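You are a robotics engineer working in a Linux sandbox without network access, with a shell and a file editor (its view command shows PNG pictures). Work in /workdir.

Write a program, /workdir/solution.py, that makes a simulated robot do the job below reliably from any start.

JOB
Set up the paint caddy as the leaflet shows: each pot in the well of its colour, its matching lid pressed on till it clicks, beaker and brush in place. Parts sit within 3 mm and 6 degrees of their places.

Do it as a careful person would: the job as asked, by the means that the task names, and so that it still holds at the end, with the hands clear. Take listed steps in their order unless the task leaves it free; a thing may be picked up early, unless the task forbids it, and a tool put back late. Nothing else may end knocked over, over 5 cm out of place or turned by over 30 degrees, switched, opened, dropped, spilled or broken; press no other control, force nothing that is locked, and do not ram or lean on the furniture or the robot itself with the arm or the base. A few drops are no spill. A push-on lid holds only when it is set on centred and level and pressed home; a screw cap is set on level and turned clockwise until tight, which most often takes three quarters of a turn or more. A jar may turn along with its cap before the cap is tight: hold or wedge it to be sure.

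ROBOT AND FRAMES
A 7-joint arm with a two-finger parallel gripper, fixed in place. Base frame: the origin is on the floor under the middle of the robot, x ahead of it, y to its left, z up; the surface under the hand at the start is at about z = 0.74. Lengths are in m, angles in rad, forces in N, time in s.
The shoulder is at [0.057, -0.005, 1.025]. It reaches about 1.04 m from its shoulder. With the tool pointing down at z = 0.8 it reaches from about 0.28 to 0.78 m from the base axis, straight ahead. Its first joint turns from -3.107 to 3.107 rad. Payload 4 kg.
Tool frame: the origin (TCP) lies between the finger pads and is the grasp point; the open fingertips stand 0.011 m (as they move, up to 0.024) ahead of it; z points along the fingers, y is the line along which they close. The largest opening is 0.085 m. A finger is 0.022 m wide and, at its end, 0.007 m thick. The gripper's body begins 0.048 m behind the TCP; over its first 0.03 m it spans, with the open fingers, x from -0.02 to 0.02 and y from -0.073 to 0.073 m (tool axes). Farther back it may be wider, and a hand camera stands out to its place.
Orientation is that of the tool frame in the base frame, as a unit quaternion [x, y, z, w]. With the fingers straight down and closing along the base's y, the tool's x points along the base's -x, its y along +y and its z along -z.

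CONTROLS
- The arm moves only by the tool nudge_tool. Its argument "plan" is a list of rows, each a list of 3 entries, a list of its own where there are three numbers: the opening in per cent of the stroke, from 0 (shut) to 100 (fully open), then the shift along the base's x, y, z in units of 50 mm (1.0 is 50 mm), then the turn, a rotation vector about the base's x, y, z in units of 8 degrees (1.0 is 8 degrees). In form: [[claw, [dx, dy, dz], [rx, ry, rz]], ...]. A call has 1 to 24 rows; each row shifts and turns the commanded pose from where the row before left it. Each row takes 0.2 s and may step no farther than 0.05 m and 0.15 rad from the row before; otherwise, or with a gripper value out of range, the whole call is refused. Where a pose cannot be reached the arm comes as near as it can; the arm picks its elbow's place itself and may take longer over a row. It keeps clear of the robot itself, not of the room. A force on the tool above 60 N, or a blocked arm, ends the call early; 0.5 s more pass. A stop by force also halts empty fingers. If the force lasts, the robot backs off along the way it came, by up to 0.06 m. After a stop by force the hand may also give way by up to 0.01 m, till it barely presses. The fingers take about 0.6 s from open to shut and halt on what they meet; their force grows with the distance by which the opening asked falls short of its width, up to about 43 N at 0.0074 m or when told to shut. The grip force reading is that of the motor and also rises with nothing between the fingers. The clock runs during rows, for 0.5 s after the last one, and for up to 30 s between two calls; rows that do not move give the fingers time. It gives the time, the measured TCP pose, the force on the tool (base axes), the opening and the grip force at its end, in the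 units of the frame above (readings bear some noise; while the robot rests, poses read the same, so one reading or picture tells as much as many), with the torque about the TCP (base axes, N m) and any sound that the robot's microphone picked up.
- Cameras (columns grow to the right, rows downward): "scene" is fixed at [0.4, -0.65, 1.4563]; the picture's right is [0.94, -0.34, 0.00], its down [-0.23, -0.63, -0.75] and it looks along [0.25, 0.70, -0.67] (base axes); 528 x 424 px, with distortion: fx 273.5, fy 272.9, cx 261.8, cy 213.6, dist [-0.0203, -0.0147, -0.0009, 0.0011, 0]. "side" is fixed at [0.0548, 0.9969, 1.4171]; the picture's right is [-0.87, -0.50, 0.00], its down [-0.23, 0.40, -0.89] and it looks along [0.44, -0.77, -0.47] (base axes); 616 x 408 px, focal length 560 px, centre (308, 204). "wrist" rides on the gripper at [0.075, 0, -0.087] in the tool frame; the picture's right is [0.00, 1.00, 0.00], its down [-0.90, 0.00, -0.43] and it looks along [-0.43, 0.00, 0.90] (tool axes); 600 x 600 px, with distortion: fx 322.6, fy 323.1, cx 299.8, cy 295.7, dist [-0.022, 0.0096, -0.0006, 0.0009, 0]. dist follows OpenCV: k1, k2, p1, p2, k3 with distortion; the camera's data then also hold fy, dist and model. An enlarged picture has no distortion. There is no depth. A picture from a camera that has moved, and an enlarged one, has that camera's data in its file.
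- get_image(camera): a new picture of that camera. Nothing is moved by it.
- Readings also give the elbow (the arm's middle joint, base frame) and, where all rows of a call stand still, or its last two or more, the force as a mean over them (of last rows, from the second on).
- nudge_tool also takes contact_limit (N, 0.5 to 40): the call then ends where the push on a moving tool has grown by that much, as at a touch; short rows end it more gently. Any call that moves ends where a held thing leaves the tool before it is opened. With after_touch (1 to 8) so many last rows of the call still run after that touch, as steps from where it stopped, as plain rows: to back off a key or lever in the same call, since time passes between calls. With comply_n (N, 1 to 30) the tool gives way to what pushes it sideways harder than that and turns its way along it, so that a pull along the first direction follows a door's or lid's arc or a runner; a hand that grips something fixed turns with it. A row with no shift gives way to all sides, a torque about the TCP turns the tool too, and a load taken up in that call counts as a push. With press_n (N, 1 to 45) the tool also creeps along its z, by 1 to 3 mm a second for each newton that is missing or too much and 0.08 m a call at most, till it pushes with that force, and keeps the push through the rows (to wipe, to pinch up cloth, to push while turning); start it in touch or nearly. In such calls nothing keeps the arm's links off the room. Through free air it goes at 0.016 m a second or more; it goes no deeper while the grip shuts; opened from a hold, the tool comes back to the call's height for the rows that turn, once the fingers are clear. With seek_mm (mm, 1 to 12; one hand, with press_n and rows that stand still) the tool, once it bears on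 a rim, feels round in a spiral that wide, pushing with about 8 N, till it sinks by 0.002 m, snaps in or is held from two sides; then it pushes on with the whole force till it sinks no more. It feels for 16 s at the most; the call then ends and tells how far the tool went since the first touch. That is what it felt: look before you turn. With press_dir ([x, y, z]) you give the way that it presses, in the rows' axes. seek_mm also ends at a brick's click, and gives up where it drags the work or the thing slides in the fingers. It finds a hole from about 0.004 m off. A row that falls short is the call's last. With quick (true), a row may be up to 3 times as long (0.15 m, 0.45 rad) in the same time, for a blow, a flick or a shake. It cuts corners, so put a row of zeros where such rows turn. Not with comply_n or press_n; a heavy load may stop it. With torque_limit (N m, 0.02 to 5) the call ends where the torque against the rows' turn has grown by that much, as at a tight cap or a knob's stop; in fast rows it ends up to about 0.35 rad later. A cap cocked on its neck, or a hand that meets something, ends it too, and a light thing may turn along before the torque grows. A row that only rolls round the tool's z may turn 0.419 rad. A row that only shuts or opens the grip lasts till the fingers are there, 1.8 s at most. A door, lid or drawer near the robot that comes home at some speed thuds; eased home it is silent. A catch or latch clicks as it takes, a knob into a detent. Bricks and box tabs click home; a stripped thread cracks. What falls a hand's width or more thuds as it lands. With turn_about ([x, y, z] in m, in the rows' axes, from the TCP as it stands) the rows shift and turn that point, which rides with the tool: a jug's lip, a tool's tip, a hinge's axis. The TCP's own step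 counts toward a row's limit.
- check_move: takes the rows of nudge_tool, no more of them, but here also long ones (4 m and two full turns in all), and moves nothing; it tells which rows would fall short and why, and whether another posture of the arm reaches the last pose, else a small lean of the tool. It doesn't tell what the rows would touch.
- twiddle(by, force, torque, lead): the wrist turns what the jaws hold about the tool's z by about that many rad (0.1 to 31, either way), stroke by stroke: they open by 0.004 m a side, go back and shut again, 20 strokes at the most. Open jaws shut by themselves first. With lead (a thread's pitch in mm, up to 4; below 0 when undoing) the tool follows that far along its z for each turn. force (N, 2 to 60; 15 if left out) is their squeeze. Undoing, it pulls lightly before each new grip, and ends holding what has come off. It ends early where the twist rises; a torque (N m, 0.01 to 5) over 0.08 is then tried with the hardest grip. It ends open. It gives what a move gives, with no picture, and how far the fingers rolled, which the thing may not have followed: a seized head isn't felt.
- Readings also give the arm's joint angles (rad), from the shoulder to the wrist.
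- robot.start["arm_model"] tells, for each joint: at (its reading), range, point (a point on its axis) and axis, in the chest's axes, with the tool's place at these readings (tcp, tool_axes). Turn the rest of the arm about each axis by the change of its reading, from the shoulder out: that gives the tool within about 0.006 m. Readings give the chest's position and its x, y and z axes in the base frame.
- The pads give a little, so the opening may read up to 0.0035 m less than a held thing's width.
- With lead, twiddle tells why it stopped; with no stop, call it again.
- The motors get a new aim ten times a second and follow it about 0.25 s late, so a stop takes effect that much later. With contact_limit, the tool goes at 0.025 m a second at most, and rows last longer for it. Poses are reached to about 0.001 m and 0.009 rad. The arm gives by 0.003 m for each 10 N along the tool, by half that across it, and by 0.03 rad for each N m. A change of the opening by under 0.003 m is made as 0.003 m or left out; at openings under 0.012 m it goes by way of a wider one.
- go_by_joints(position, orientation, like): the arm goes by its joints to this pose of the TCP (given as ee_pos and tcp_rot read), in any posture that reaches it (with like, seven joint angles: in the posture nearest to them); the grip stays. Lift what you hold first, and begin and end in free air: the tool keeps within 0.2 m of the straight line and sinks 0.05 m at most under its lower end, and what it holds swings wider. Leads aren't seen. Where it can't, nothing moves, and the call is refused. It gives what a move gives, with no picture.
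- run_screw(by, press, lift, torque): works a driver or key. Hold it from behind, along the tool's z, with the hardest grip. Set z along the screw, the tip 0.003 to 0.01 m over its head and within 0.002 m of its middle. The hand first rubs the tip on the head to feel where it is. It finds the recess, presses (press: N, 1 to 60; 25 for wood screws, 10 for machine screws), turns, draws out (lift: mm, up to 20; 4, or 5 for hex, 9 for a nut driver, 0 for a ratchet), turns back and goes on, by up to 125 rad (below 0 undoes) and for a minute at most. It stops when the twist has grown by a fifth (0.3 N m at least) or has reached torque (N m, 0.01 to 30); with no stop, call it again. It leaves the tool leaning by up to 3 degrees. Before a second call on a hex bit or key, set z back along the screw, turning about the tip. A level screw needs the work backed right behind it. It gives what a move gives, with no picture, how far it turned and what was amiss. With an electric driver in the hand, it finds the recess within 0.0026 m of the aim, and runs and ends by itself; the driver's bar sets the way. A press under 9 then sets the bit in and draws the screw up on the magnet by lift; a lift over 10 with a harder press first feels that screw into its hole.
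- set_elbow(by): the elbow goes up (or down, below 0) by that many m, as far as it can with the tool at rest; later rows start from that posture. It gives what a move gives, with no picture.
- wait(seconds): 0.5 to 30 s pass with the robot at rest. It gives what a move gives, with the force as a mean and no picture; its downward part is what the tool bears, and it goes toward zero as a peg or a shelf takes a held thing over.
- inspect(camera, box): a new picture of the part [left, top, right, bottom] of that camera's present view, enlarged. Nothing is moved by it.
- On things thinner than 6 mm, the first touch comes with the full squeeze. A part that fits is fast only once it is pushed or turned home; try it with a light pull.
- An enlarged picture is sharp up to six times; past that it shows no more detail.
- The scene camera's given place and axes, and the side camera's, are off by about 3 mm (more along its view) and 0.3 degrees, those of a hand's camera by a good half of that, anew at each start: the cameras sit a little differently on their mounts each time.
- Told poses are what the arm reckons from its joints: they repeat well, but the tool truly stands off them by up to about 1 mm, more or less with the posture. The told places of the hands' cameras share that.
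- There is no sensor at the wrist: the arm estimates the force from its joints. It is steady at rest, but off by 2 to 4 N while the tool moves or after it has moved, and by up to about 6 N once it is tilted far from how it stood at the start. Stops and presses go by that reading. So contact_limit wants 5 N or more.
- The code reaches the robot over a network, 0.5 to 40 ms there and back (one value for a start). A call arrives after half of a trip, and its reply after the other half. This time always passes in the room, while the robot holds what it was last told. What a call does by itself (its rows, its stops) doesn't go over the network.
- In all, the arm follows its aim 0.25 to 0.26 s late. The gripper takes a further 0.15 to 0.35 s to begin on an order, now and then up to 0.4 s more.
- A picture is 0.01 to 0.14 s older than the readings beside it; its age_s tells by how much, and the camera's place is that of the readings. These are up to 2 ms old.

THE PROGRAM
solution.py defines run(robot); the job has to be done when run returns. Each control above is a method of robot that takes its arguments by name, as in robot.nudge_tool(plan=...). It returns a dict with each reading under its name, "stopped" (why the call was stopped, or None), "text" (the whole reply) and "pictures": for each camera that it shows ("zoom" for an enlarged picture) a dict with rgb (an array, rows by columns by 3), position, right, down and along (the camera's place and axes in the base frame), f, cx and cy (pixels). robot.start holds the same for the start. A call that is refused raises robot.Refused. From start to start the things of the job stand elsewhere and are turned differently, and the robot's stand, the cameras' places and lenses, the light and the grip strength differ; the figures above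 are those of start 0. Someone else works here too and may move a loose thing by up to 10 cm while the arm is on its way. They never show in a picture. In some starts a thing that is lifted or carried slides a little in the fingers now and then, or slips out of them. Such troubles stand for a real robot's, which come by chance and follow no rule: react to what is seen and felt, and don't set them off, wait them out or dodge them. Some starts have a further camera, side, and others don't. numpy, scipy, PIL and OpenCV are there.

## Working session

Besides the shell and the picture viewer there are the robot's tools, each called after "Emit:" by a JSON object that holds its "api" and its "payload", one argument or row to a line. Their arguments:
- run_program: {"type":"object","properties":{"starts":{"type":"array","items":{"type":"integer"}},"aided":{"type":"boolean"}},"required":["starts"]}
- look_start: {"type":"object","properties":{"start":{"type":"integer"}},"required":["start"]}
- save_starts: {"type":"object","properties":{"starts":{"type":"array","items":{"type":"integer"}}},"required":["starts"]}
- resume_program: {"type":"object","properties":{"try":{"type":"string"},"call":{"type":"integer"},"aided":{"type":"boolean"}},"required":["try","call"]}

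Start 0 reads:
time: 0.0
ee_pos: [0.4523, 0.0828, 1.0862]
tcp_rot: [0.0, 1.0, 0.0, 0.0]
contact_force: [0.0, 0.0, 0.0]
moment: [0.0, 0.0, 0.0]
gripper_width: 0.0852
gripper_force: 0.1
joint angles: [-0.565, 0.417, -1.164, 1.461, 0.382, 1.511, 2.555]
elbow: [0.1941, -0.096, 1.412]
chest position: [-0.0001, -0.0001, 1.0248]
chest axes: [[1.0, 0.0, 0.0], [0.0, 1.0, 0.0], [0.0, 0.0, 1.0]]
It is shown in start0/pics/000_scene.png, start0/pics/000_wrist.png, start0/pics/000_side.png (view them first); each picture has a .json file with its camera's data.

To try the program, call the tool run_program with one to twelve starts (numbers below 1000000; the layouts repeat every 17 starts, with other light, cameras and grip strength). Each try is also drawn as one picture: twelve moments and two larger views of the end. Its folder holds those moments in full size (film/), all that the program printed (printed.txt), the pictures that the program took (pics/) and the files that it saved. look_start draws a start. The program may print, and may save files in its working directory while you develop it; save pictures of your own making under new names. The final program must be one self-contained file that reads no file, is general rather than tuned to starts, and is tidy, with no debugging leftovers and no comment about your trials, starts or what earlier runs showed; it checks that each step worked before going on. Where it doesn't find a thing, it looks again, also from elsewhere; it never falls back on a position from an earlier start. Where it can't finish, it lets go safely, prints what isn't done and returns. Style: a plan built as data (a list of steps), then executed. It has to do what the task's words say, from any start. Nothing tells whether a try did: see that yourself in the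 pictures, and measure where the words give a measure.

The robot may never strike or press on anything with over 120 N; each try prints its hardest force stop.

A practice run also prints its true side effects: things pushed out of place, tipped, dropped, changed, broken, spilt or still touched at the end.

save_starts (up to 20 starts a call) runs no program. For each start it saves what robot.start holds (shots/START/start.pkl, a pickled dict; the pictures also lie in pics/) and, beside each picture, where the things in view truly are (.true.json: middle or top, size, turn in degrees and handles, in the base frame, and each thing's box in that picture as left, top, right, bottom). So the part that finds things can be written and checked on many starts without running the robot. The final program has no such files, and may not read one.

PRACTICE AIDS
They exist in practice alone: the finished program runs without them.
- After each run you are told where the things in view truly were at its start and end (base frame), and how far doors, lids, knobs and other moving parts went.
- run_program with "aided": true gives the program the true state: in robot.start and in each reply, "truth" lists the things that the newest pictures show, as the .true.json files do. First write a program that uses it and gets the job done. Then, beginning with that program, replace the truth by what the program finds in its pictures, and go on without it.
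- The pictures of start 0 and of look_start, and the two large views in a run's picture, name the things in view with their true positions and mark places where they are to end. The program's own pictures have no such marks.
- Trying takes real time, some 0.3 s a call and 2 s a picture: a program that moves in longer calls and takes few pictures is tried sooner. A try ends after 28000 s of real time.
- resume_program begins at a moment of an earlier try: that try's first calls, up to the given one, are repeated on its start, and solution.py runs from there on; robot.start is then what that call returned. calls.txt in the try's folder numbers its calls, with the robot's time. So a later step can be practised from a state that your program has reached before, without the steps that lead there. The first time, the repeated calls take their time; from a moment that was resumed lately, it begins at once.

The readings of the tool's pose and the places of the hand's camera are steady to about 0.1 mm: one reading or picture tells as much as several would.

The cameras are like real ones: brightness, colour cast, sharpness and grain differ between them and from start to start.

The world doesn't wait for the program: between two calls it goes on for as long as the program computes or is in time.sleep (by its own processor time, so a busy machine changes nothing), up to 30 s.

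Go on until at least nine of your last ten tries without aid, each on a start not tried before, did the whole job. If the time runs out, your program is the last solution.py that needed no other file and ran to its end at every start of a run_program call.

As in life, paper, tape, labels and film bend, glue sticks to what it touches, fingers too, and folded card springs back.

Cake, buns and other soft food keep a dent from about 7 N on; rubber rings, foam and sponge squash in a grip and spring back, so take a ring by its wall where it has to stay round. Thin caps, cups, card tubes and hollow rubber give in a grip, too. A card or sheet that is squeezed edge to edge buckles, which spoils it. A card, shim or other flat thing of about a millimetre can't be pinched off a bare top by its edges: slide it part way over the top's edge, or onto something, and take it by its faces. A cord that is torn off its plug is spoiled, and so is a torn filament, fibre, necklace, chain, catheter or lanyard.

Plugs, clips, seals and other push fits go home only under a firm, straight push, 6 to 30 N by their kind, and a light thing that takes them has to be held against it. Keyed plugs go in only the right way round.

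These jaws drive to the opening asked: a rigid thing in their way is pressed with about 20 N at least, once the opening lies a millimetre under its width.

```bash
cd /workdir; ls -laR . | head -50; cat start0/pics/*.json; nproc; free -g; python3 -c "import cv2, scipy, numpy; print(cv2.__version__, scipy.__version__, numpy.__version__)"; pip list 2>/dev/null
```

```text
.:
total 16
drwxr-xr-x  4 agent agent 4096 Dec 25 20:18 .
drwxr-xr-x 22 root  root  4096 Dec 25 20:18 ..
drwxr-xr-x  2 agent agent 4096 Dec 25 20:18 pics
drwxr-xr-x  3 agent agent 4096 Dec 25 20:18 start0

./pics:
total 8
drwxr-xr-x 2 agent agent 4096 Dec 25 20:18 .
drwxr-xr-x 4 agent agent 4096 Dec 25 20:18 ..

./start0:
total 12
drwxr-xr-x 3 agent agent 4096 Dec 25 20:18 .
drwxr-xr-x 4 agent agent 4096 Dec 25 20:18 ..
drwxr-xr-x 2 agent agent 4096 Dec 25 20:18 pics

./start0/pics:
total 1272
drwxr-xr-x 2 agent agent   4096 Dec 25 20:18 .
drwxr-xr-x 3 agent agent   4096 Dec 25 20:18 ..
-rw-r--r-- 1 agent agent    274 Jan  1  1970 000_scene.json
-rw-r--r-- 1 agent agent 386222 Jan  1  1970 000_scene.png
-rw-r--r-- 1 agent agent    198 Jan  1  1970 000_side.json
-rw-r--r-- 1 agent agent 430922 Jan  1  1970 000_side.png
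-rw-r--r-- 1 agent agent    272 Jan  1  1970 000_wrist.json
-rw-r--r-- 1 agent agent 455305 Jan  1  1970 000_wrist.png
{"position": [0.4, -0.65, 1.4563], "right": [0.9402, -0.3407, 0.0], "down": [-0.2272, -0.6269, -0.7452], "along": [0.2539, 0.7006, -0.6668], "f": 273.5, "cx": 261.8, "cy": 213.6, "fy": 272.9, "dist": [-0.0203, -0.0147, -0.0009, 0.0011, 0], "model": "radial", "age_s": 0.093}{"position": [0.0548, 0.9969, 1.4171], "right": [-0.8669, -0.4985, 0.0], "down": [-0.232, 0.4035, -0.8851], "along": [0.4412, -0.7673, -0.4654], "f": 560.5, "cx": 308.0, "cy": 204.0, "age_s": 0.078}{"position": [0.3764, 0.0836, 1.1737], "right": [-0.0017, 1.0, -0.0002], "down": [0.903, 0.0017, 0.4295], "along": [0.4295, 0.0006, -0.903], "f": 322.6, "cx": 299.8, "cy": 295.7, "fy": 323.1, "dist": [-0.022, 0.0096, -0.0006, 0.0009, 0], "model": "radial", "age_s": 0.031}2
               total        used        free      shared  buff/cache   available
Mem:               3           0           3           0           0           3
Swap:              0           0           0
4.12.0 1.16.1 2.3.5
```

View /workdir/start0/pics/000_scene.png

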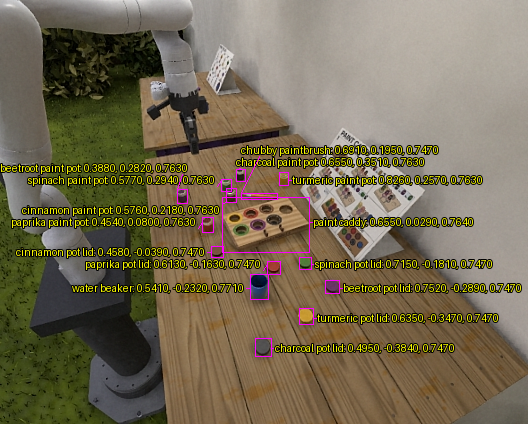

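View /workdir/start0/pics/000_wrist.png

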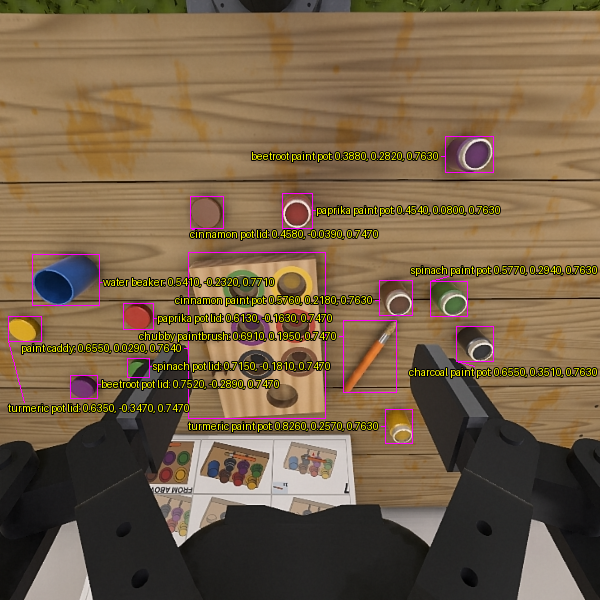

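View /workdir/start0/pics/000_side.png

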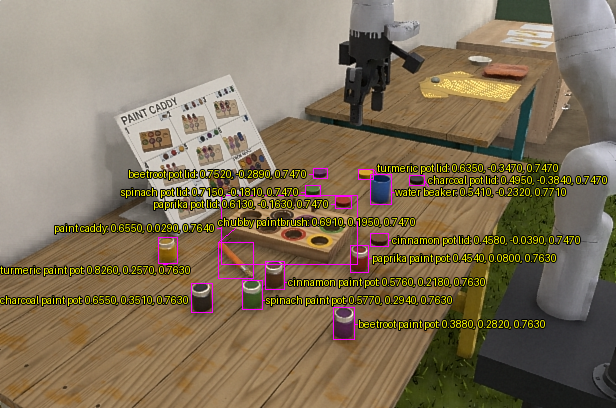

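Emit:
{"api": "save_starts", "payload": {
  "starts": [0,1,2,3,4,5,6,7,8,9,10,11,12,13,14,15,16]
}}

```text
shots/0: start.pkl, pics/000_scene.true.json, pics/000_wrist.true.json, pics/000_side.true.json
shots/1: start.pkl, pics/000_scene.true.json, pics/000_wrist.true.json, pics/000_side.true.json
shots/2: start.pkl, pics/000_scene.true.json, pics/000_wrist.true.json, pics/000_side.true.json
shots/3: start.pkl, pics/000_scene.true.json, pics/000_wrist.true.json, pics/000_side.true.json
shots/4: start.pkl, pics/000_scene.true.json, pics/000_wrist.true.json, pics/000_side.true.json
shots/5: start.pkl, pics/000_scene.true.json, pics/000_wrist.true.json, pics/000_side.true.json
shots/6: start.pkl, pics/000_scene.true.json, pics/000_wrist.true.json, pics/000_side.true.json
shots/7: start.pkl, pics/000_scene.true.json, pics/000_wrist.true.json, pics/000_side.true.json
shots/8: start.pkl, pics/000_scene.true.json, pics/000_wrist.true.json, pics/000_side.true.json
shots/9: start.pkl, pics/000_scene.true.json, pics/000_wrist.true.json, pics/000_side.true.json
shots/10: start.pkl, pics/000_scene.true.json, pics/000_wrist.true.json, pics/000_side.true.json
shots/11: start.pkl, pics/000_scene.true.json, pics/000_wrist.true.json, pics/000_side.true.json
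shots/12: start.pkl, pics/000_scene.true.json, pics/000_wrist.true.json, pics/000_side.true.json
shots/13: start.pkl, pics/000_scene.true.json, pics/000_wrist.true.json, pics/000_side.true.json
shots/14: start.pkl, pics/000_scene.true.json, pics/000_wrist.true.json, pics/000_side.true.json
shots/15: start.pkl, pics/000_scene.true.json, pics/000_wrist.true.json, pics/000_side.true.json
shots/16: start.pkl, pics/000_scene.true.json, pics/000_wrist.true.json, pics/000_side.true.json
```

```bash
cd /workdir; ls -R shots/0; cat shots/0/pics/000_wrist.true.json; echo; python3 -c "
import pickle
d=pickle.load(open('shots/0/start.pkl','rb'))
for k,v in d.items():
    if k=='pictures':
        for c,p in v.items(): print(c,{a:(b if a!='rgb' else b.shape) for a,b in p.items()})
    else: print(k,repr(v))
"
```

```text
shots/0:
pics
start.pkl

shots/0/pics:
000_scene.json
000_scene.png
000_scene.true.json
000_side.json
000_side.png
000_side.true.json
000_wrist.json
000_wrist.png
000_wrist.true.json
{"time_s": 0.0, "things": [{"name": "paint caddy", "centre": [0.655, 0.029, 0.764], "size": [0.27, 0.17, 0.048], "yaw": 4.0, "tilt": 0, "foot_top_z": [0.74, 0.788], "box": [188, 252, 325, 418]}, {"name": "turmeric paint pot", "centre": [0.826, 0.257, 0.763], "size": [0.038, 0.038, 0.046], "yaw": -22.0, "tilt": 0, "foot_top_z": [0.74, 0.786], "box": [385, 409, 412, 443]}, {"name": "paprika paint pot", "centre": [0.454, 0.08, 0.763], "size": [0.038, 0.038, 0.046], "yaw": 21.0, "tilt": 0, "foot_top_z": [0.74, 0.786], "box": [282, 193, 312, 228]}, {"name": "cinnamon paint pot", "centre": [0.576, 0.218, 0.763], "size": [0.038, 0.038, 0.046], "yaw": -68.0, "tilt": 0, "foot_top_z": [0.74, 0.786], "box": [379, 280, 412, 315]}, {"name": "spinach paint pot", "centre": [0.577, 0.294, 0.763], "size":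 [0.038, 0.038, 0.046], "yaw": 24.0, "tilt": 0, "foot_top_z": [0.74, 0.786], "box": [430, 281, 467, 316]}, {"name": "beetroot paint pot", "centre": [0.388, 0.282, 0.763], "size": [0.038, 0.038, 0.046], "yaw": -164.0, "tilt": 0, "foot_top_z": [0.74, 0.786], "box": [445, 136, 493, 172]}, {"name": "charcoal paint pot", "centre": [0.655, 0.351, 0.763], "size": [0.038, 0.038, 0.046], "yaw": -145.0, "tilt": 0, "foot_top_z": [0.74, 0.786], "box": [456, 326, 493, 361]}, {"name": "water beaker", "centre": [0.541, -0.232, 0.771], "size": [0.05, 0.05, 0.062], "yaw": 85.0, "tilt": 0, "foot_top_z": [0.74, 0.802], "box": [32, 254, 99, 305]}, {"name": "chubby paintbrush", "centre": [0.691, 0.195, 0.747], "size": [0.15, 0.014, 0.014], "yaw": 153.0, "tilt": 0, "foot_top_z": [0.74, 0.754], "box": [343, 320, 396, 392]}, {"name": "turmeric pot lid", "centre": [0.635, -0.347, 0.747], "size": [0.04, 0.04, 0.014], "yaw": 6.0, "tilt": 0, "foot_top_z": [0.74, 0.753], "box": [8, 316, 41, 341]}, {"name": "paprika pot lid", "centre": [0.613, -0.163, 0.747], "size": [0.04, 0.04, 0.014], "yaw": -97.0, "tilt": 0, "foot_top_z": [0.74, 0.753], "box": [123, 303, 153, 329]}, {"name": "cinnamon pot lid", "centre": [0.458, -0.039, 0.747], "size": [0.04, 0.04, 0.014], "yaw": -163.0, "tilt": 0, "foot_top_z": [0.74, 0.753], "box": [190, 196, 223, 228]}, {"name": "spinach pot lid", "centre": [0.715, -0.181, 0.747], "size": [0.04, 0.04, 0.014], "yaw": -176.0, "tilt": 0, "foot_top_z": [0.74, 0.753], "box": [127, 358, 149, 377]}, {"name": "beetroot pot lid", "centre": [0.752, -0.289, 0.747], "size": [0.04, 0.04, 0.014], "yaw": -71.0, "tilt": 0, "foot_top_z": [0.74, 0.753], "box": [70, 375, 97, 398]}, {"name": "charcoal pot lid", "centre": [0.495, -0.384, 0.747], "size": [0.04, 0.04, 0.014], "yaw": 132.0, "tilt": 0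, "foot_top_z": [0.74, 0.753]}]}
stopped None
text 'time: 0.0\nee_pos: [0.4523, 0.0828, 1.0862]\ntcp_rot: [0.0, 1.0, 0.0, 0.0]\ncontact_force: [0.0, 0.0, 0.0]\nmoment: [0.0, 0.0, 0.0]\ngripper_width: 0.0852\ngripper_force: 0.1\njoint angles: [-0.565, 0.417, -1.164, 1.461, 0.382, 1.511, 2.555]\nelbow: [0.1941, -0.096, 1.412]\nchest position: [-0.0001, -0.0001, 1.0248]\nchest axes: [[1.0, 0.0, 0.0], [0.0, 1.0, 0.0], [0.0, 0.0, 1.0]]'
time 0.0
ee_pos [0.4523, 0.0828, 1.0862]
tcp_rot [0.0, 1.0, 0.0, 0.0]
contact_force [0.0, 0.0, 0.0]
moment [0.0, 0.0, 0.0]
gripper_width 0.0852
gripper_force 0.1
joint angles [-0.565, 0.417, -1.164, 1.461, 0.382, 1.511, 2.555]
elbow [0.1941, -0.096, 1.412]
chest position [-0.0001, -0.0001, 1.0248]
chest axes [[1.0, 0.0, 0.0], [0.0, 1.0, 0.0], [0.0, 0.0, 1.0]]
scene {'position': array([ 0.4   , -0.65  ,  1.4563]), 'right': array([ 0.9402, -0.3407,  0.    ]), 'down': array([-0.2272, -0.6269, -0.7452]), 'along': array([ 0.2539,  0.7006, -0.6668]), 'f': 273.5, 'cx': 261.8, 'cy': 213.6, 'fy': 272.9, 'dist': array([-0.0203, -0.0147, -0.0009,  0.0011,  0.    ]), 'model': 'radial', 'age_s': 0.093, 'rgb': (424, 528, 3)}
wrist {'position': array([0.3764, 0.0836, 1.1737]), 'right': array([-1.7e-03,  1.0e+00, -2.0e-04]), 'down': array([0.903 , 0.0017, 0.4295]), 'along': array([ 4.295e-01,  6.000e-04, -9.030e-01]), 'f': 322.6, 'cx': 299.8, 'cy': 295.7, 'fy': 323.1, 'dist': array([-0.022 ,  0.0096, -0.0006,  0.0009,  0.    ]), 'model': 'radial', 'age_s': 0.031, 'rgb': (600, 600, 3)}
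side {'position': array([0.0548, 0.9969, 1.4171]), 'right': array([-0.8669, -0.4985,  0.    ]), 'down': array([-0.232 ,  0.4035, -0.8851]), 'along': array([ 0.4412, -0.7673, -0.4654]), 'f': 560.5, 'cx': 308.0, 'cy': 204.0, 'age_s': 0.078, 'rgb': (408, 616, 3)}
arm_model {'at': [-0.56566, 0.41713, -1.16326, 1.46067, 0.38153, 1.51198, 2.55429], 'range': [[-3.05433, 3.05433], [-2.19911, 2.19911], [-3.05433, 3.05433], [0.03491, 2.53073], [-3.05433, 3.05433], [-2.04204, 2.04204], [-3.05433, 3.05433]], 'point': [[0.06, 0.0, -0.1284], [0.0571, -0.0045, 0.0], [0.1256, -0.0556, 0.1923], [0.1944, -0.0963, 0.3871], [0.3644, 0.0241, 0.3771], [0.4523, 0.0829, 0.3709], [0.4522, 0.083, 0.2034]], 'axis': [[0.0, 0.0, 1.0], [0.536, 0.8442, 0.0], [-0.342, 0.2171, -0.9143], [-0.4962, 0.7845, 0.3719], [-0.8308, -0.5535, 0.059], [-0.5545, 0.8322, 0.0002], [0.0003, 0.0, 1.0]], 'slides': [False, False, False, False, False, False, False], 'tcp': [0.4521, 0.083, 0.0614], 'tool_axes': [[-1.0, -0.0004, 0.0003], [-0.0004, 1.0, 0.0], [-0.0003, 0.0, -1.0]]}
```

```bash
cd /workdir; cat > montage.py <<'E'
import cv2, numpy as np, sys
def montage(files, cols, out, scale=1.0):
    ims=[cv2.imread(f) if isinstance(f,str) else f for f in files]
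    ims=[cv2.resize(i,None,fx=scale,fy=scale,interpolation=cv2.INTER_AREA if scale<1 else cv2.INTER_CUBIC) for i in ims]
    h=max(i.shape[0] for i in ims); w=max(i.shape[1] for i in ims)
    rows=(len(ims)+cols-1)//cols
    M=np.zeros((rows*h,cols*w,3),np.uint8)
    for k,i in enumerate(ims):
        M[(k//cols)*h:(k//cols)*h+i.shape[0],(k%cols)*w:(k%cols)*w+i.shape[1]]=i
    cv2.imwrite(out,M)
if __name__=='__main__':
    montage(sys.argv[4:],int(sys.argv[2]),sys.argv[1],float(sys.argv[3]))
E
mkdir -p v
python3 montage.py v/a.png 3 1 shots/{1,2,3,4,5,6}/pics/000_wrist.png
python3 montage.py v/b.png 3 1 shots/{1,2,3,4,5,6,7,8,9}/pics/000_scene.png
python3 - <<'E'
import json,pickle,glob
for s in range(17):
    T={}
    for f in glob.glob(f'shots/{s}/pics/*.true.json'):
        for t in json.load(open(f))['things']: T[t['name']]=t
    d=pickle.load(open(f'shots/{s}/start.pkl','rb'))
    print(s,d['ee_pos'],d['tcp_rot'],d['chest position'],list(d['pictures']),len(T))
    c=T['paint caddy']; print('   caddy',c['centre'],c['size'],c['yaw'],c['foot_top_z'])
    print('   ',' | '.join(f"{n.replace(' paint','').replace('pot lid','L')} {t['centre'][0]:.2f},{t['centre'][1]:.2f}" for n,t in T.items() if n!='paint caddy'))
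    print('   ',set((tuple(t['size']),t['tilt']) for t in T.values()))
E
```

```text
0 [0.4523, 0.0828, 1.0862] [0.0, 1.0, 0.0, 0.0] [-0.0001, -0.0001, 1.0248] ['scene', 'wrist', 'side'] 15
   caddy [0.655, 0.029, 0.764] [0.27, 0.17, 0.048] 4.0 [0.74, 0.788]
    turmeric pot 0.83,0.26 | paprika pot 0.45,0.08 | cinnamon pot 0.58,0.22 | spinach pot 0.58,0.29 | beetroot pot 0.39,0.28 | charcoal pot 0.66,0.35 | water beaker 0.54,-0.23 | chubbybrush 0.69,0.20 | turmeric L 0.64,-0.35 | paprika L 0.61,-0.16 | cinnamon L 0.46,-0.04 | spinach L 0.71,-0.18 | beetroot L 0.75,-0.29 | charcoal L 0.49,-0.38
    {((0.04, 0.04, 0.014), 0), ((0.038, 0.038, 0.046), 0), ((0.15, 0.014, 0.014), 0), ((0.05, 0.05, 0.062), 0), ((0.27, 0.17, 0.048), 0)}
1 [0.0908, -0.4555, 1.0382] [-0.001, 1.0, 0.0, 0.0] [0.0, 0.0001, 1.025] ['scene', 'wrist', 'side'] 15
   caddy [0.352, -0.318, 0.764] [0.27, 0.17, 0.048] 130.0 [0.74, 0.788]
    turmeric pot 0.80,-0.19 | paprika pot 0.62,-0.25 | cinnamon pot 0.74,-0.14 | spinach pot 0.76,-0.01 | beetroot pot 0.71,-0.23 | charcoal pot 0.69,-0.36 | water beaker 0.18,-0.67 | chubbybrush 0.45,-0.11 | turmeric L 0.23,-0.57 | paprika L 0.32,-0.56 | cinnamon L 0.61,-0.39 | spinach L 0.44,-0.56 | beetroot L 0.12,-0.42 | charcoal L 0.27,-0.48
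    {((0.04, 0.04, 0.014), 0), ((0.038, 0.038, 0.046), 0), ((0.15, 0.014, 0.014), 0), ((0.05, 0.05, 0.062), 0), ((0.27, 0.17, 0.048), 0)}
2 [0.51, -0.0072, 1.0677] [0.0, 1.0, 0.0, 0.001] [0.0001, -0.0, 1.0248] ['scene', 'wrist', 'side'] 15
   caddy [0.434, -0.489, 0.764] [0.27, 0.17, 0.048] 54.0 [0.74, 0.788]
    turmeric pot 0.63,-0.38 | paprika pot 0.35,-0.36 | cinnamon pot 0.64,-0.16 | spinach pot 0.45,-0.16 | beetroot pot 0.53,-0.13 | charcoal pot 0.59,-0.23 | water beaker 0.27,-0.42 | chubbybrush 0.79,-0.11 | turmeric L 0.40,-0.30 | paprika L 0.29,-0.66 | cinnamon L 0.33,-0.73 | spinach L 0.08,-0.43 | beetroot L 0.07,-0.63 | charcoal L 0.19,-0.39
    {((0.04, 0.04, 0.014), 0), ((0.038, 0.038, 0.046), 0), ((0.15, 0.014, 0.014), 0), ((0.05, 0.05, 0.062), 0), ((0.27, 0.17, 0.048), 0)}
3 [0.4406, 0.3183, 1.0484] [0.001, 1.0, 0.0, -0.001] [0.0002, -0.0, 1.0247] ['scene', 'wrist', 'side'] 15
   caddy [0.495, 0.053, 0.764] [0.27, 0.17, 0.048] -168.0 [0.74, 0.788]
    turmeric pot 0.74,0.43 | paprika pot 0.69,0.23 | cinnamon pot 0.64,0.44 | spinach pot 0.49,0.21 | beetroot pot 0.53,0.28 | charcoal pot 0.73,0.17 | water beaker 0.74,-0.11 | chubbybrush 0.41,0.44 | turmeric L 0.75,-0.02 | paprika L 0.52,-0.28 | cinnamon L 0.69,0.10 | spinach L 0.67,-0.12 | beetroot L 0.41,-0.10 | charcoal L 0.57,-0.13
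    {((0.04, 0.04, 0.014), 0), ((0.038, 0.038, 0.046), 0), ((0.15, 0.014, 0.014), 0), ((0.05, 0.05, 0.062), 0), ((0.27, 0.17, 0.048), 0)}
4 [0.3027, 0.3464, 1.076] [0.0, 1.0, 0.0, 0.0] [0.0001, 0.0001, 1.025] ['scene', 'wrist', 'side'] 15
   caddy [0.572, 0.156, 0.764] [0.27, 0.17, 0.048] -91.0 [0.74, 0.788]
    turmeric pot 0.51,0.39 | paprika pot 0.76,0.42 | cinnamon pot 0.62,0.35 | spinach pot 0.46,0.52 | beetroot pot 0.31,0.31 | charcoal pot 0.68,0.36 | water beaker 0.75,0.24 | chubbybrush 0.70,0.57 | turmeric L 0.54,-0.14 | paprika L 0.72,0.07 | cinnamon L 0.67,-0.11 | spinach L 0.73,-0.25 | beetroot L 0.42,0.01 | charcoal L 0.43,-0.07
    {((0.04, 0.04, 0.014), 0), ((0.038, 0.038, 0.046), 0), ((0.15, 0.014, 0.014), 0), ((0.05, 0.05, 0.062), 0), ((0.27, 0.17, 0.048), 0)}
5 [0.4968, -0.0842, 1.0751] [0.0, 1.0, 0.0, 0.0] [0.0, -0.0, 1.0248] ['scene', 'wrist', 'side'] 15
   caddy [0.505, 0.12, 0.764] [0.27, 0.17, 0.048] 3.0 [0.74, 0.788]
    turmeric pot 0.56,0.52 | paprika pot 0.74,0.24 | cinnamon pot 0.63,0.31 | spinach pot 0.56,0.34 | beetroot pot 0.60,0.41 | charcoal pot 0.40,0.26 | water beaker 0.66,-0.39 | chubbybrush 0.47,0.34 | turmeric L 0.45,-0.38 | paprika L 0.50,-0.02 | cinnamon L 0.68,-0.19 | spinach L 0.71,-0.07 | beetroot L 0.49,-0.17 | charcoal L 0.60,-0.06
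    {((0.04, 0.04, 0.014), 0), ((0.038, 0.038, 0.046), 0), ((0.15, 0.014, 0.014), 0), ((0.05, 0.05, 0.062), 0), ((0.27, 0.17, 0.048), 0)}
6 [0.2662, -0.4131, 1.0524] [0.0, 1.0, 0.0, -0.001] [-0.0, -0.0, 1.0249] ['scene', 'wrist', 'side'] 15
   caddy [0.47, -0.399, 0.764] [0.27, 0.17, 0.048] -135.0 [0.74, 0.788]
    turmeric pot 0.56,-0.51 | paprika pot 0.51,-0.57 | cinnamon pot 0.66,-0.40 | spinach pot 0.41,-0.24 | beetroot pot 0.61,-0.00 | charcoal pot 0.58,-0.23 | water beaker 0.45,-0.65 | chubbybrush 0.78,-0.15 | turmeric L 0.17,-0.37 | paprika L 0.30,-0.70 | cinnamon L 0.24,-0.48 | spinach L 0.15,-0.61 | beetroot L 0.30,-0.32 | charcoal L 0.20,-0.70
    {((0.04, 0.04, 0.014), 0), ((0.038, 0.038, 0.046), 0), ((0.15, 0.014, 0.014), 0), ((0.05, 0.05, 0.062), 0), ((0.27, 0.17, 0.048), 0)}
7 [0.4867, 0.242, 1.0177] [0.0, 1.0, 0.0, 0.0] [-0.0002, 0.0001, 1.0247] ['scene', 'wrist', 'side'] 15
   caddy [0.565, 0.0, 0.764] [0.27, 0.17, 0.048] -90.0 [0.74, 0.788]
    turmeric pot 0.38,0.06 | paprika pot 0.69,0.07 | cinnamon pot 0.58,0.51 | spinach pot 0.56,0.20 | beetroot pot 0.35,0.19 | charcoal pot 0.61,0.28 | water beaker 0.38,-0.12 | chubbybrush 0.42,0.27 | turmeric L 0.64,-0.19 | paprika L 0.57,-0.34 | cinnamon L 0.71,-0.28 | spinach L 0.41,-0.02 | beetroot L 0.72,-0.06 | charcoal L 0.45,-0.43
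    {((0.04, 0.04, 0.014), 0), ((0.038, 0.038, 0.046), 0), ((0.15, 0.014, 0.014), 0), ((0.05, 0.05, 0.062), 0), ((0.27, 0.17, 0.048), 0)}
8 [0.5173, -0.1683, 0.9966] [0.0, 1.0, -0.001, 0.001] [-0.0001, -0.0001, 1.0249] ['scene', 'wrist', 'side'] 16
   caddy [0.567, 0.02, 0.764] [0.27, 0.17, 0.048] -94.0 [0.74, 0.788]
    turmeric pot 0.43,0.04 | paprika pot 0.45,0.25 | cinnamon pot 0.71,0.16 | spinach pot 0.72,0.01 | beetroot pot 0.73,0.09 | charcoal pot 0.66,0.38 | water beaker 0.57,-0.33 | chubbybrush 0.49,0.40 | turmeric L 0.62,-0.18 | paprika L 0.72,-0.24 | cinnamon L 0.71,-0.34 | spinach L 0.33,-0.11 | beetroot L 0.55,-0.42 | charcoal L 0.71,-0.09 | leaflet 0.90,-0.01
    {((0.04, 0.04, 0.014), 0), ((0.42, 0.193, 0.265), 0), ((0.038, 0.038, 0.046), 0), ((0.15, 0.014, 0.014), 0), ((0.05, 0.05, 0.062), 0), ((0.27, 0.17, 0.048), 0)}
9 [0.4821, -0.2507, 1.0167] [0.0, 1.0, 0.0, 0.0] [-0.0, 0.0001, 1.0247] ['scene', 'wrist', 'side'] 15
   caddy [0.565, 0.1, 0.764] [0.27, 0.17, 0.048] -90.0 [0.74, 0.788]
    turmeric pot 0.57,0.29 | paprika pot 0.44,0.22 | cinnamon pot 0.67,0.53 | spinach pot 0.73,0.12 | beetroot pot 0.39,0.43 | charcoal pot 0.69,0.20 | water beaker 0.43,-0.08 | chubbybrush 0.43,0.32 | turmeric L 0.45,-0.20 | paprika L 0.62,-0.09 | cinnamon L 0.51,-0.32 | spinach L 0.71,-0.14 | beetroot L 0.36,0.09 | charcoal L 0.51,-0.11
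    {((0.04, 0.04, 0.014), 0), ((0.038, 0.038, 0.046), 0), ((0.15, 0.014, 0.014), 0), ((0.05, 0.05, 0.062), 0), ((0.27, 0.17, 0.048), 0)}
10 [0.5391, 0.0694, 0.9901] [0.0, 1.0, 0.0, 0.0] [-0.0003, 0.0002, 1.0247] ['scene', 'wrist', 'side'] 16
   caddy [0.614, 0.019, 0.764] [0.27, 0.17, 0.048] -90.0 [0.74, 0.788]
    turmeric pot 0.61,0.37 | paprika pot 0.77,0.05 | cinnamon pot 0.78,0.13 | spinach pot 0.54,0.24 | beetroot pot 0.64,0.21 | charcoal pot 0.73,0.38 | water beaker 0.76,-0.05 | chubbybrush 0.59,0.48 | turmeric L 0.63,-0.30 | paprika L 0.73,-0.40 | cinnamon L 0.51,-0.40 | spinach L 0.43,0.04 | beetroot L 0.44,-0.16 | charcoal L 0.69,-0.23 | leaflet 0.93,-0.06
    {((0.04, 0.04, 0.014), 0), ((0.42, 0.193, 0.265), 0), ((0.038, 0.038, 0.046), 0), ((0.15, 0.014, 0.014), 0), ((0.05, 0.05, 0.062), 0), ((0.27, 0.17, 0.048), 0)}
11 [0.3491, 0.2991, 1.0083] [0.0, 1.0, 0.0, 0.0] [0.0001, -0.0001, 1.0246] ['scene', 'wrist', 'side'] 15
   caddy [0.577, 0.009, 0.764] [0.27, 0.17, 0.048] -86.0 [0.74, 0.788]
    turmeric pot 0.72,0.05 | paprika pot 0.48,0.34 | cinnamon pot 0.67,0.21 | spinach pot 0.49,0.26 | beetroot pot 0.46,0.45 | charcoal pot 0.40,0.17 | water beaker 0.40,0.02 | chubbybrush 0.65,0.50 | turmeric L 0.55,-0.46 | paprika L 0.41,-0.32 | cinnamon L 0.62,-0.27 | spinach L 0.74,-0.15 | beetroot L 0.33,-0.16 | charcoal L 0.62,-0.19
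    {((0.04, 0.04, 0.014), 0), ((0.038, 0.038, 0.046), 0), ((0.15, 0.014, 0.014), 0), ((0.05, 0.05, 0.062), 0), ((0.27, 0.17, 0.048), 0)}
12 [0.4572, -0.0557, 1.0672] [0.0, 1.0, 0.0, -0.001] [0.0002, 0.0002, 1.0248] ['scene', 'wrist', 'side'] 15
   caddy [0.383, -0.07, 0.764] [0.27, 0.17, 0.048] 5.0 [0.74, 0.788]
    turmeric pot 0.53,0.08 | paprika pot 0.79,0.18 | cinnamon pot 0.71,0.34 | spinach pot 0.68,-0.03 | beetroot pot 0.39,0.33 | charcoal pot 0.34,0.15 | water beaker 0.64,-0.12 | chubbybrush 0.59,0.22 | turmeric L 0.56,-0.23 | paprika L 0.64,-0.36 | cinnamon L 0.39,-0.23 | spinach L 0.68,-0.44 | beetroot L 0.72,-0.17 | charcoal L 0.48,-0.41
    {((0.04, 0.04, 0.014), 0), ((0.038, 0.038, 0.046), 0), ((0.15, 0.014, 0.014), 0), ((0.05, 0.05, 0.062), 0), ((0.27, 0.17, 0.048), 0)}
13 [0.5323, -0.1086, 1.0239] [0.0, 1.0, 0.0, 0.0] [-0.0, 0.0001, 1.0247] ['scene', 'wrist', 'side'] 16
   caddy [0.565, 0.016, 0.764] [0.27, 0.17, 0.048] -90.0 [0.74, 0.788]
    turmeric pot 0.62,0.21 | paprika pot 0.34,0.20 | cinnamon pot 0.50,0.38 | spinach pot 0.42,0.11 | beetroot pot 0.40,0.20 | charcoal pot 0.75,0.42 | water beaker 0.73,0.12 | chubbybrush 0.74,0.27 | turmeric L 0.70,-0.33 | paprika L 0.53,-0.19 | cinnamon L 0.73,-0.16 | spinach L 0.58,-0.41 | beetroot L 0.64,-0.23 | charcoal L 0.70,-0.06 | leaflet 0.90,-0.04
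    {((0.04, 0.04, 0.014), 0), ((0.42, 0.193, 0.265), 0), ((0.038, 0.038, 0.046), 0), ((0.15, 0.014, 0.014), 0), ((0.05, 0.05, 0.062), 0), ((0.27, 0.17, 0.048), 0)}
14 [0.4896, -0.2354, 1.0372] [0.0, 1.0, 0.0, 0.0] [-0.0001, 0.0, 1.0249] ['scene', 'wrist', 'side'] 15
   caddy [0.565, -0.05, 0.764] [0.27, 0.17, 0.048] -90.0 [0.74, 0.788]
    turmeric pot 0.70,0.03 | paprika pot 0.69,-0.11 | cinnamon pot 0.61,0.16 | spinach pot 0.62,0.24 | beetroot pot 0.72,0.18 | charcoal pot 0.68,0.40 | water beaker 0.74,-0.36 | chubbybrush 0.41,0.27 | turmeric L 0.58,-0.50 | paprika L 0.52,-0.43 | cinnamon L 0.42,-0.01 | spinach L 0.72,-0.18 | beetroot L 0.52,-0.35 | charcoal L 0.49,-0.25
    {((0.04, 0.04, 0.014), 0), ((0.038, 0.038, 0.046), 0), ((0.15, 0.014, 0.014), 0), ((0.05, 0.05, 0.062), 0), ((0.27, 0.17, 0.048), 0)}
15 [0.5172, -0.1628, 1.0352] [0.0, 1.0, -0.001, 0.001] [0.0, -0.0, 1.0247] ['scene', 'wrist', 'side'] 15
   caddy [0.482, -0.447, 0.764] [0.27, 0.17, 0.048] -33.0 [0.74, 0.788]
    turmeric pot 0.53,-0.12 | paprika pot 0.42,-0.24 | cinnamon pot 0.68,-0.37 | spinach pot 0.51,-0.23 | beetroot pot 0.66,-0.29 | charcoal pot 0.77,-0.17 | water beaker 0.29,-0.65 | chubbybrush 0.82,-0.34 | turmeric L 0.15,-0.48 | paprika L 0.31,-0.73 | cinnamon L 0.26,-0.50 | spinach L 0.31,-0.55 | beetroot L 0.14,-0.58 | charcoal L 0.41,-0.61
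    {((0.04, 0.04, 0.014), 0), ((0.038, 0.038, 0.046), 0), ((0.15, 0.014, 0.014), 0), ((0.05, 0.05, 0.062), 0), ((0.27, 0.17, 0.048), 0)}
16 [0.3787, -0.2888, 0.9881] [-0.001, 1.0, 0.0, 0.0] [0.0003, 0.0002, 1.0247] ['scene', 'wrist', 'side'] 15
   caddy [0.565, -0.1, 0.764] [0.27, 0.17, 0.048] -90.0 [0.74, 0.788]
    turmeric pot 0.48,0.17 | paprika pot 0.43,-0.08 | cinnamon pot 0.33,0.18 | spinach pot 0.51,0.28 | beetroot pot 0.38,0.09 | charcoal pot 0.71,0.12 | water beaker 0.38,-0.42 | chubbybrush 0.76,0.20 | turmeric L 0.56,-0.34 | paprika L 0.45,-0.51 | cinnamon L 0.54,-0.42 | spinach L 0.70,-0.18 | beetroot L 0.36,-0.24 | charcoal L 0.62,-0.37
    {((0.04, 0.04, 0.014), 0), ((0.038, 0.038, 0.046), 0), ((0.15, 0.014, 0.014), 0), ((0.05, 0.05, 0.062), 0), ((0.27, 0.17, 0.048), 0)}
```

View /workdir/v/a.png

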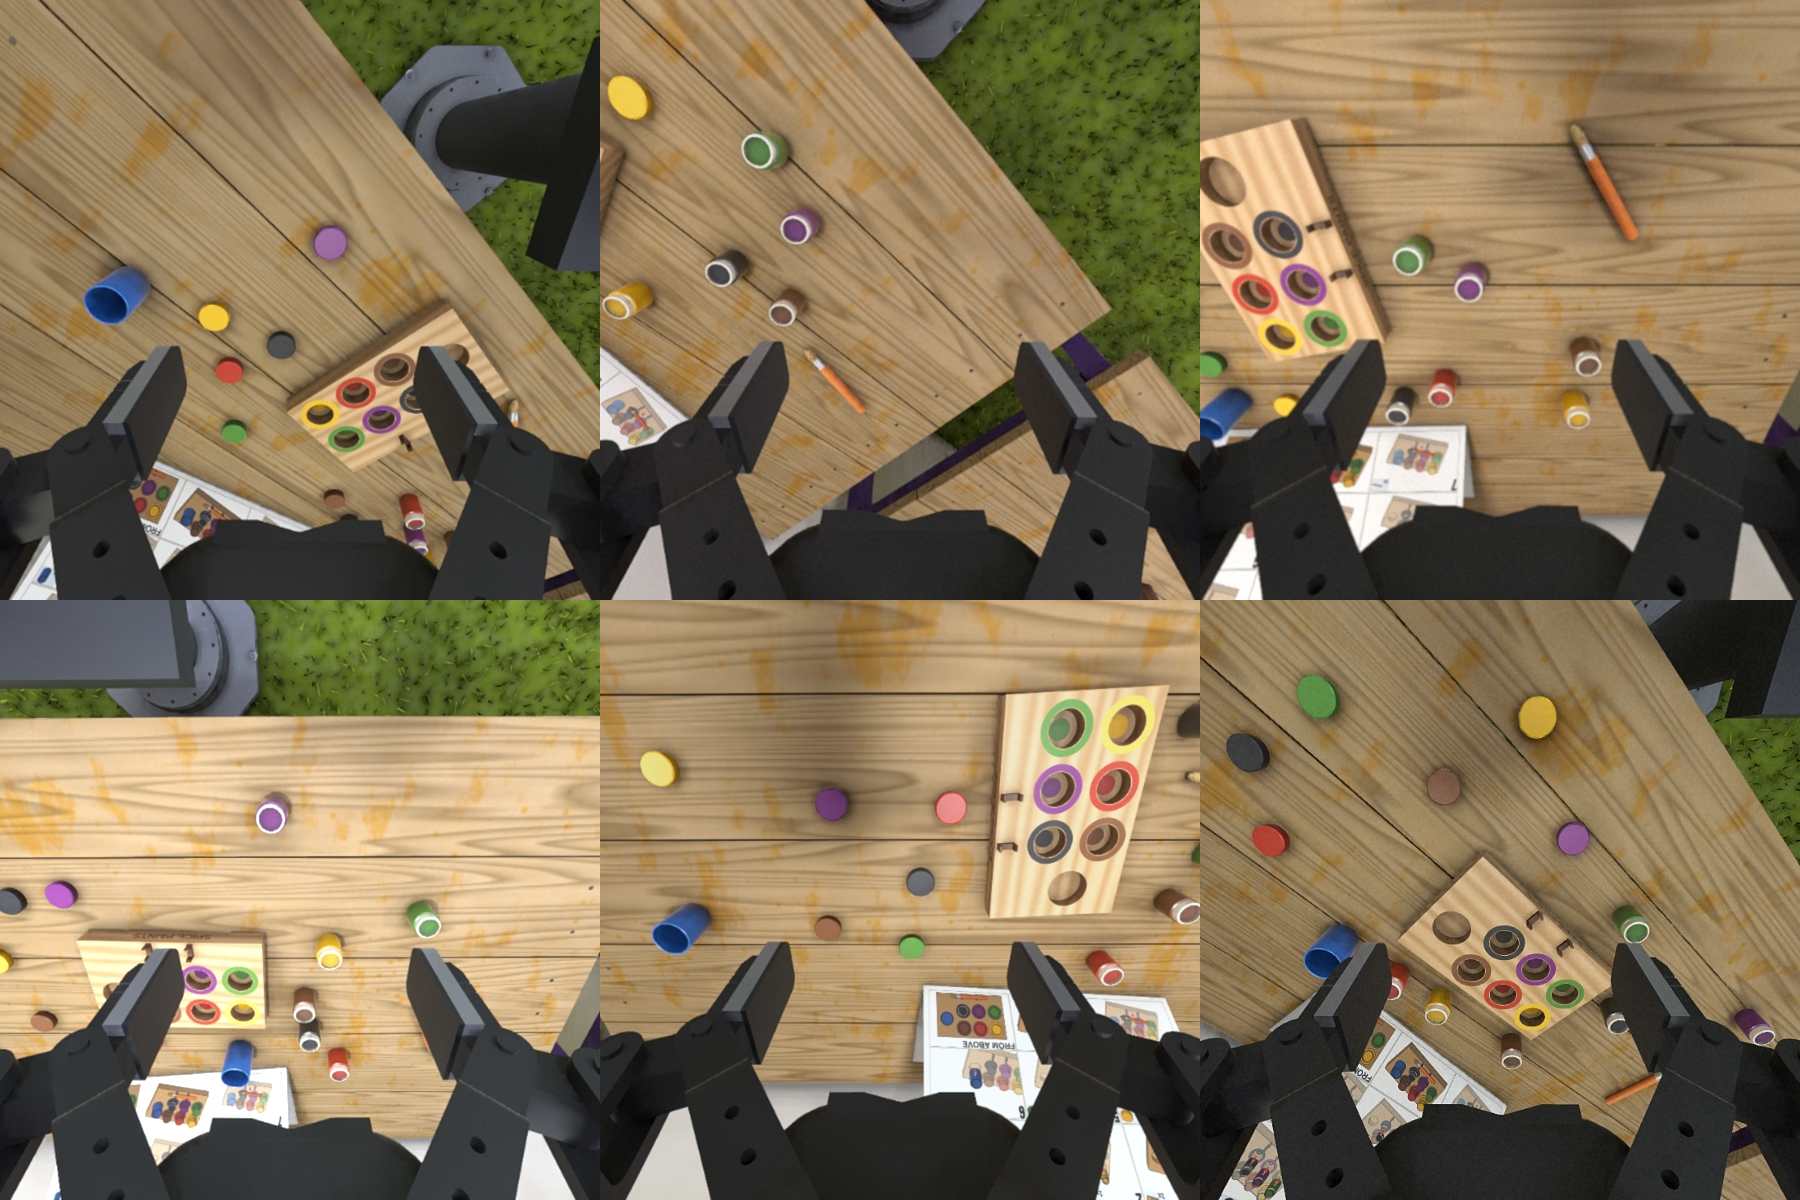

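View /workdir/v/b.png

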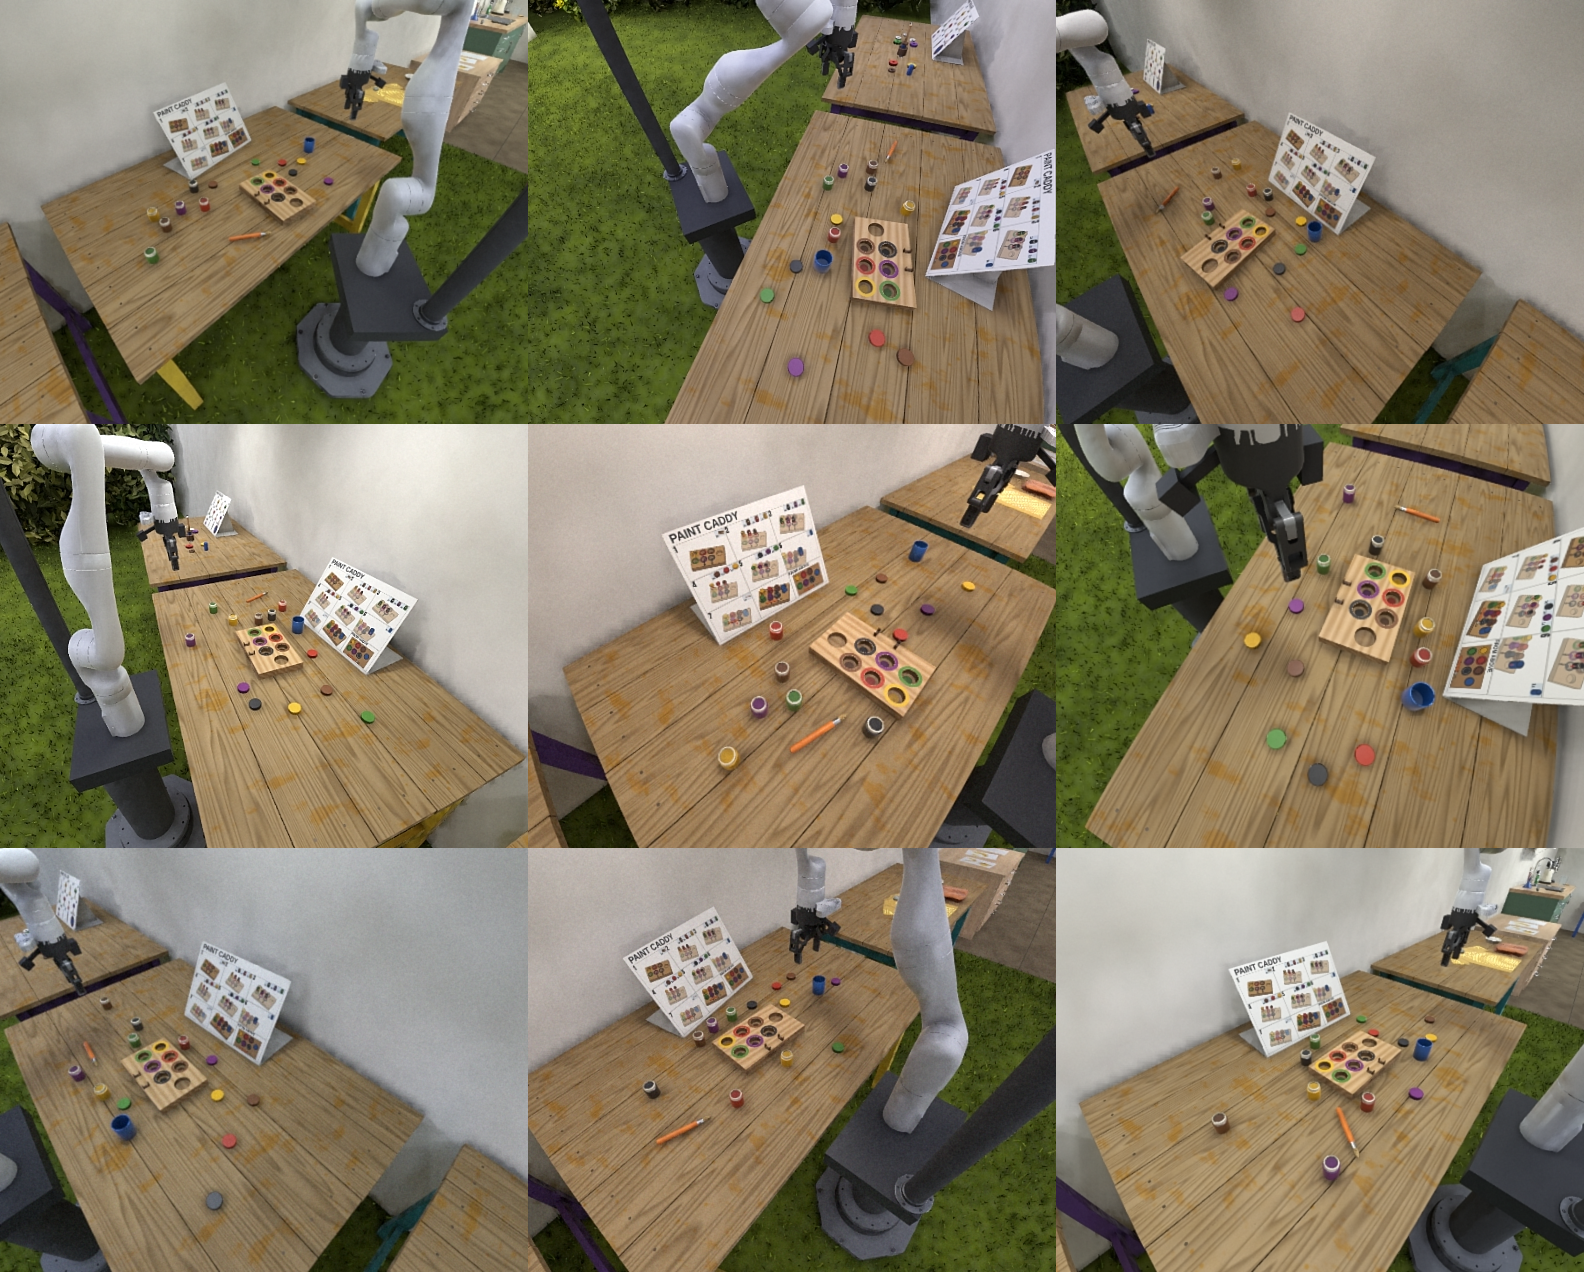

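```bash
cd /workdir; cat > solution.py <<'E'
import numpy as np, json
from scipy.spatial.transform import Rotation as Rot
def proj(p,X):
    d=np.array(X)-p['position']; z=d@p['along']
    return p['cx']+p['f']*(d@p['right'])/z, p['cy']+p['f']*(d@p['down'])/z
def run(robot):
    print(json.dumps(robot.start.get('truth'),default=str)[:6000])
    r=robot.inspect(camera='scene',box=[130,55,310,225])
    print(r['text'])
    print({k:v for k,v in r['pictures']['zoom'].items() if k!='rgb'}, r['pictures']['zoom']['rgb'].shape)
    for b in ([135,60,225,150],[210,55,300,145],[160,135,250,225],[225,110,315,200]):
        robot.inspect(camera='scene',box=b)
    robot.inspect(camera='scene',box=[275,180,415,300])
    r=robot.nudge_tool(plan=[[100,[0,1,-0.5],[0,0,0]]]*4)
    print(r['text']); print(r.keys(), r['pictures'].keys())
    r=robot.get_image(camera='wrist')
    print(r['text']); print(r.keys(), r['pictures'].keys())
    r=robot.inspect(camera='wrist',box=[150,50,450,350])
    print({k:v for k,v in r['pictures']['zoom'].items() if k!='rgb'}, r['pictures']['zoom']['rgb'].shape)
    r=robot.check_move(plan=[[100,[8,0,-3],[0,0,0]]])
    print(r)
E
```

```text
(no output)
```

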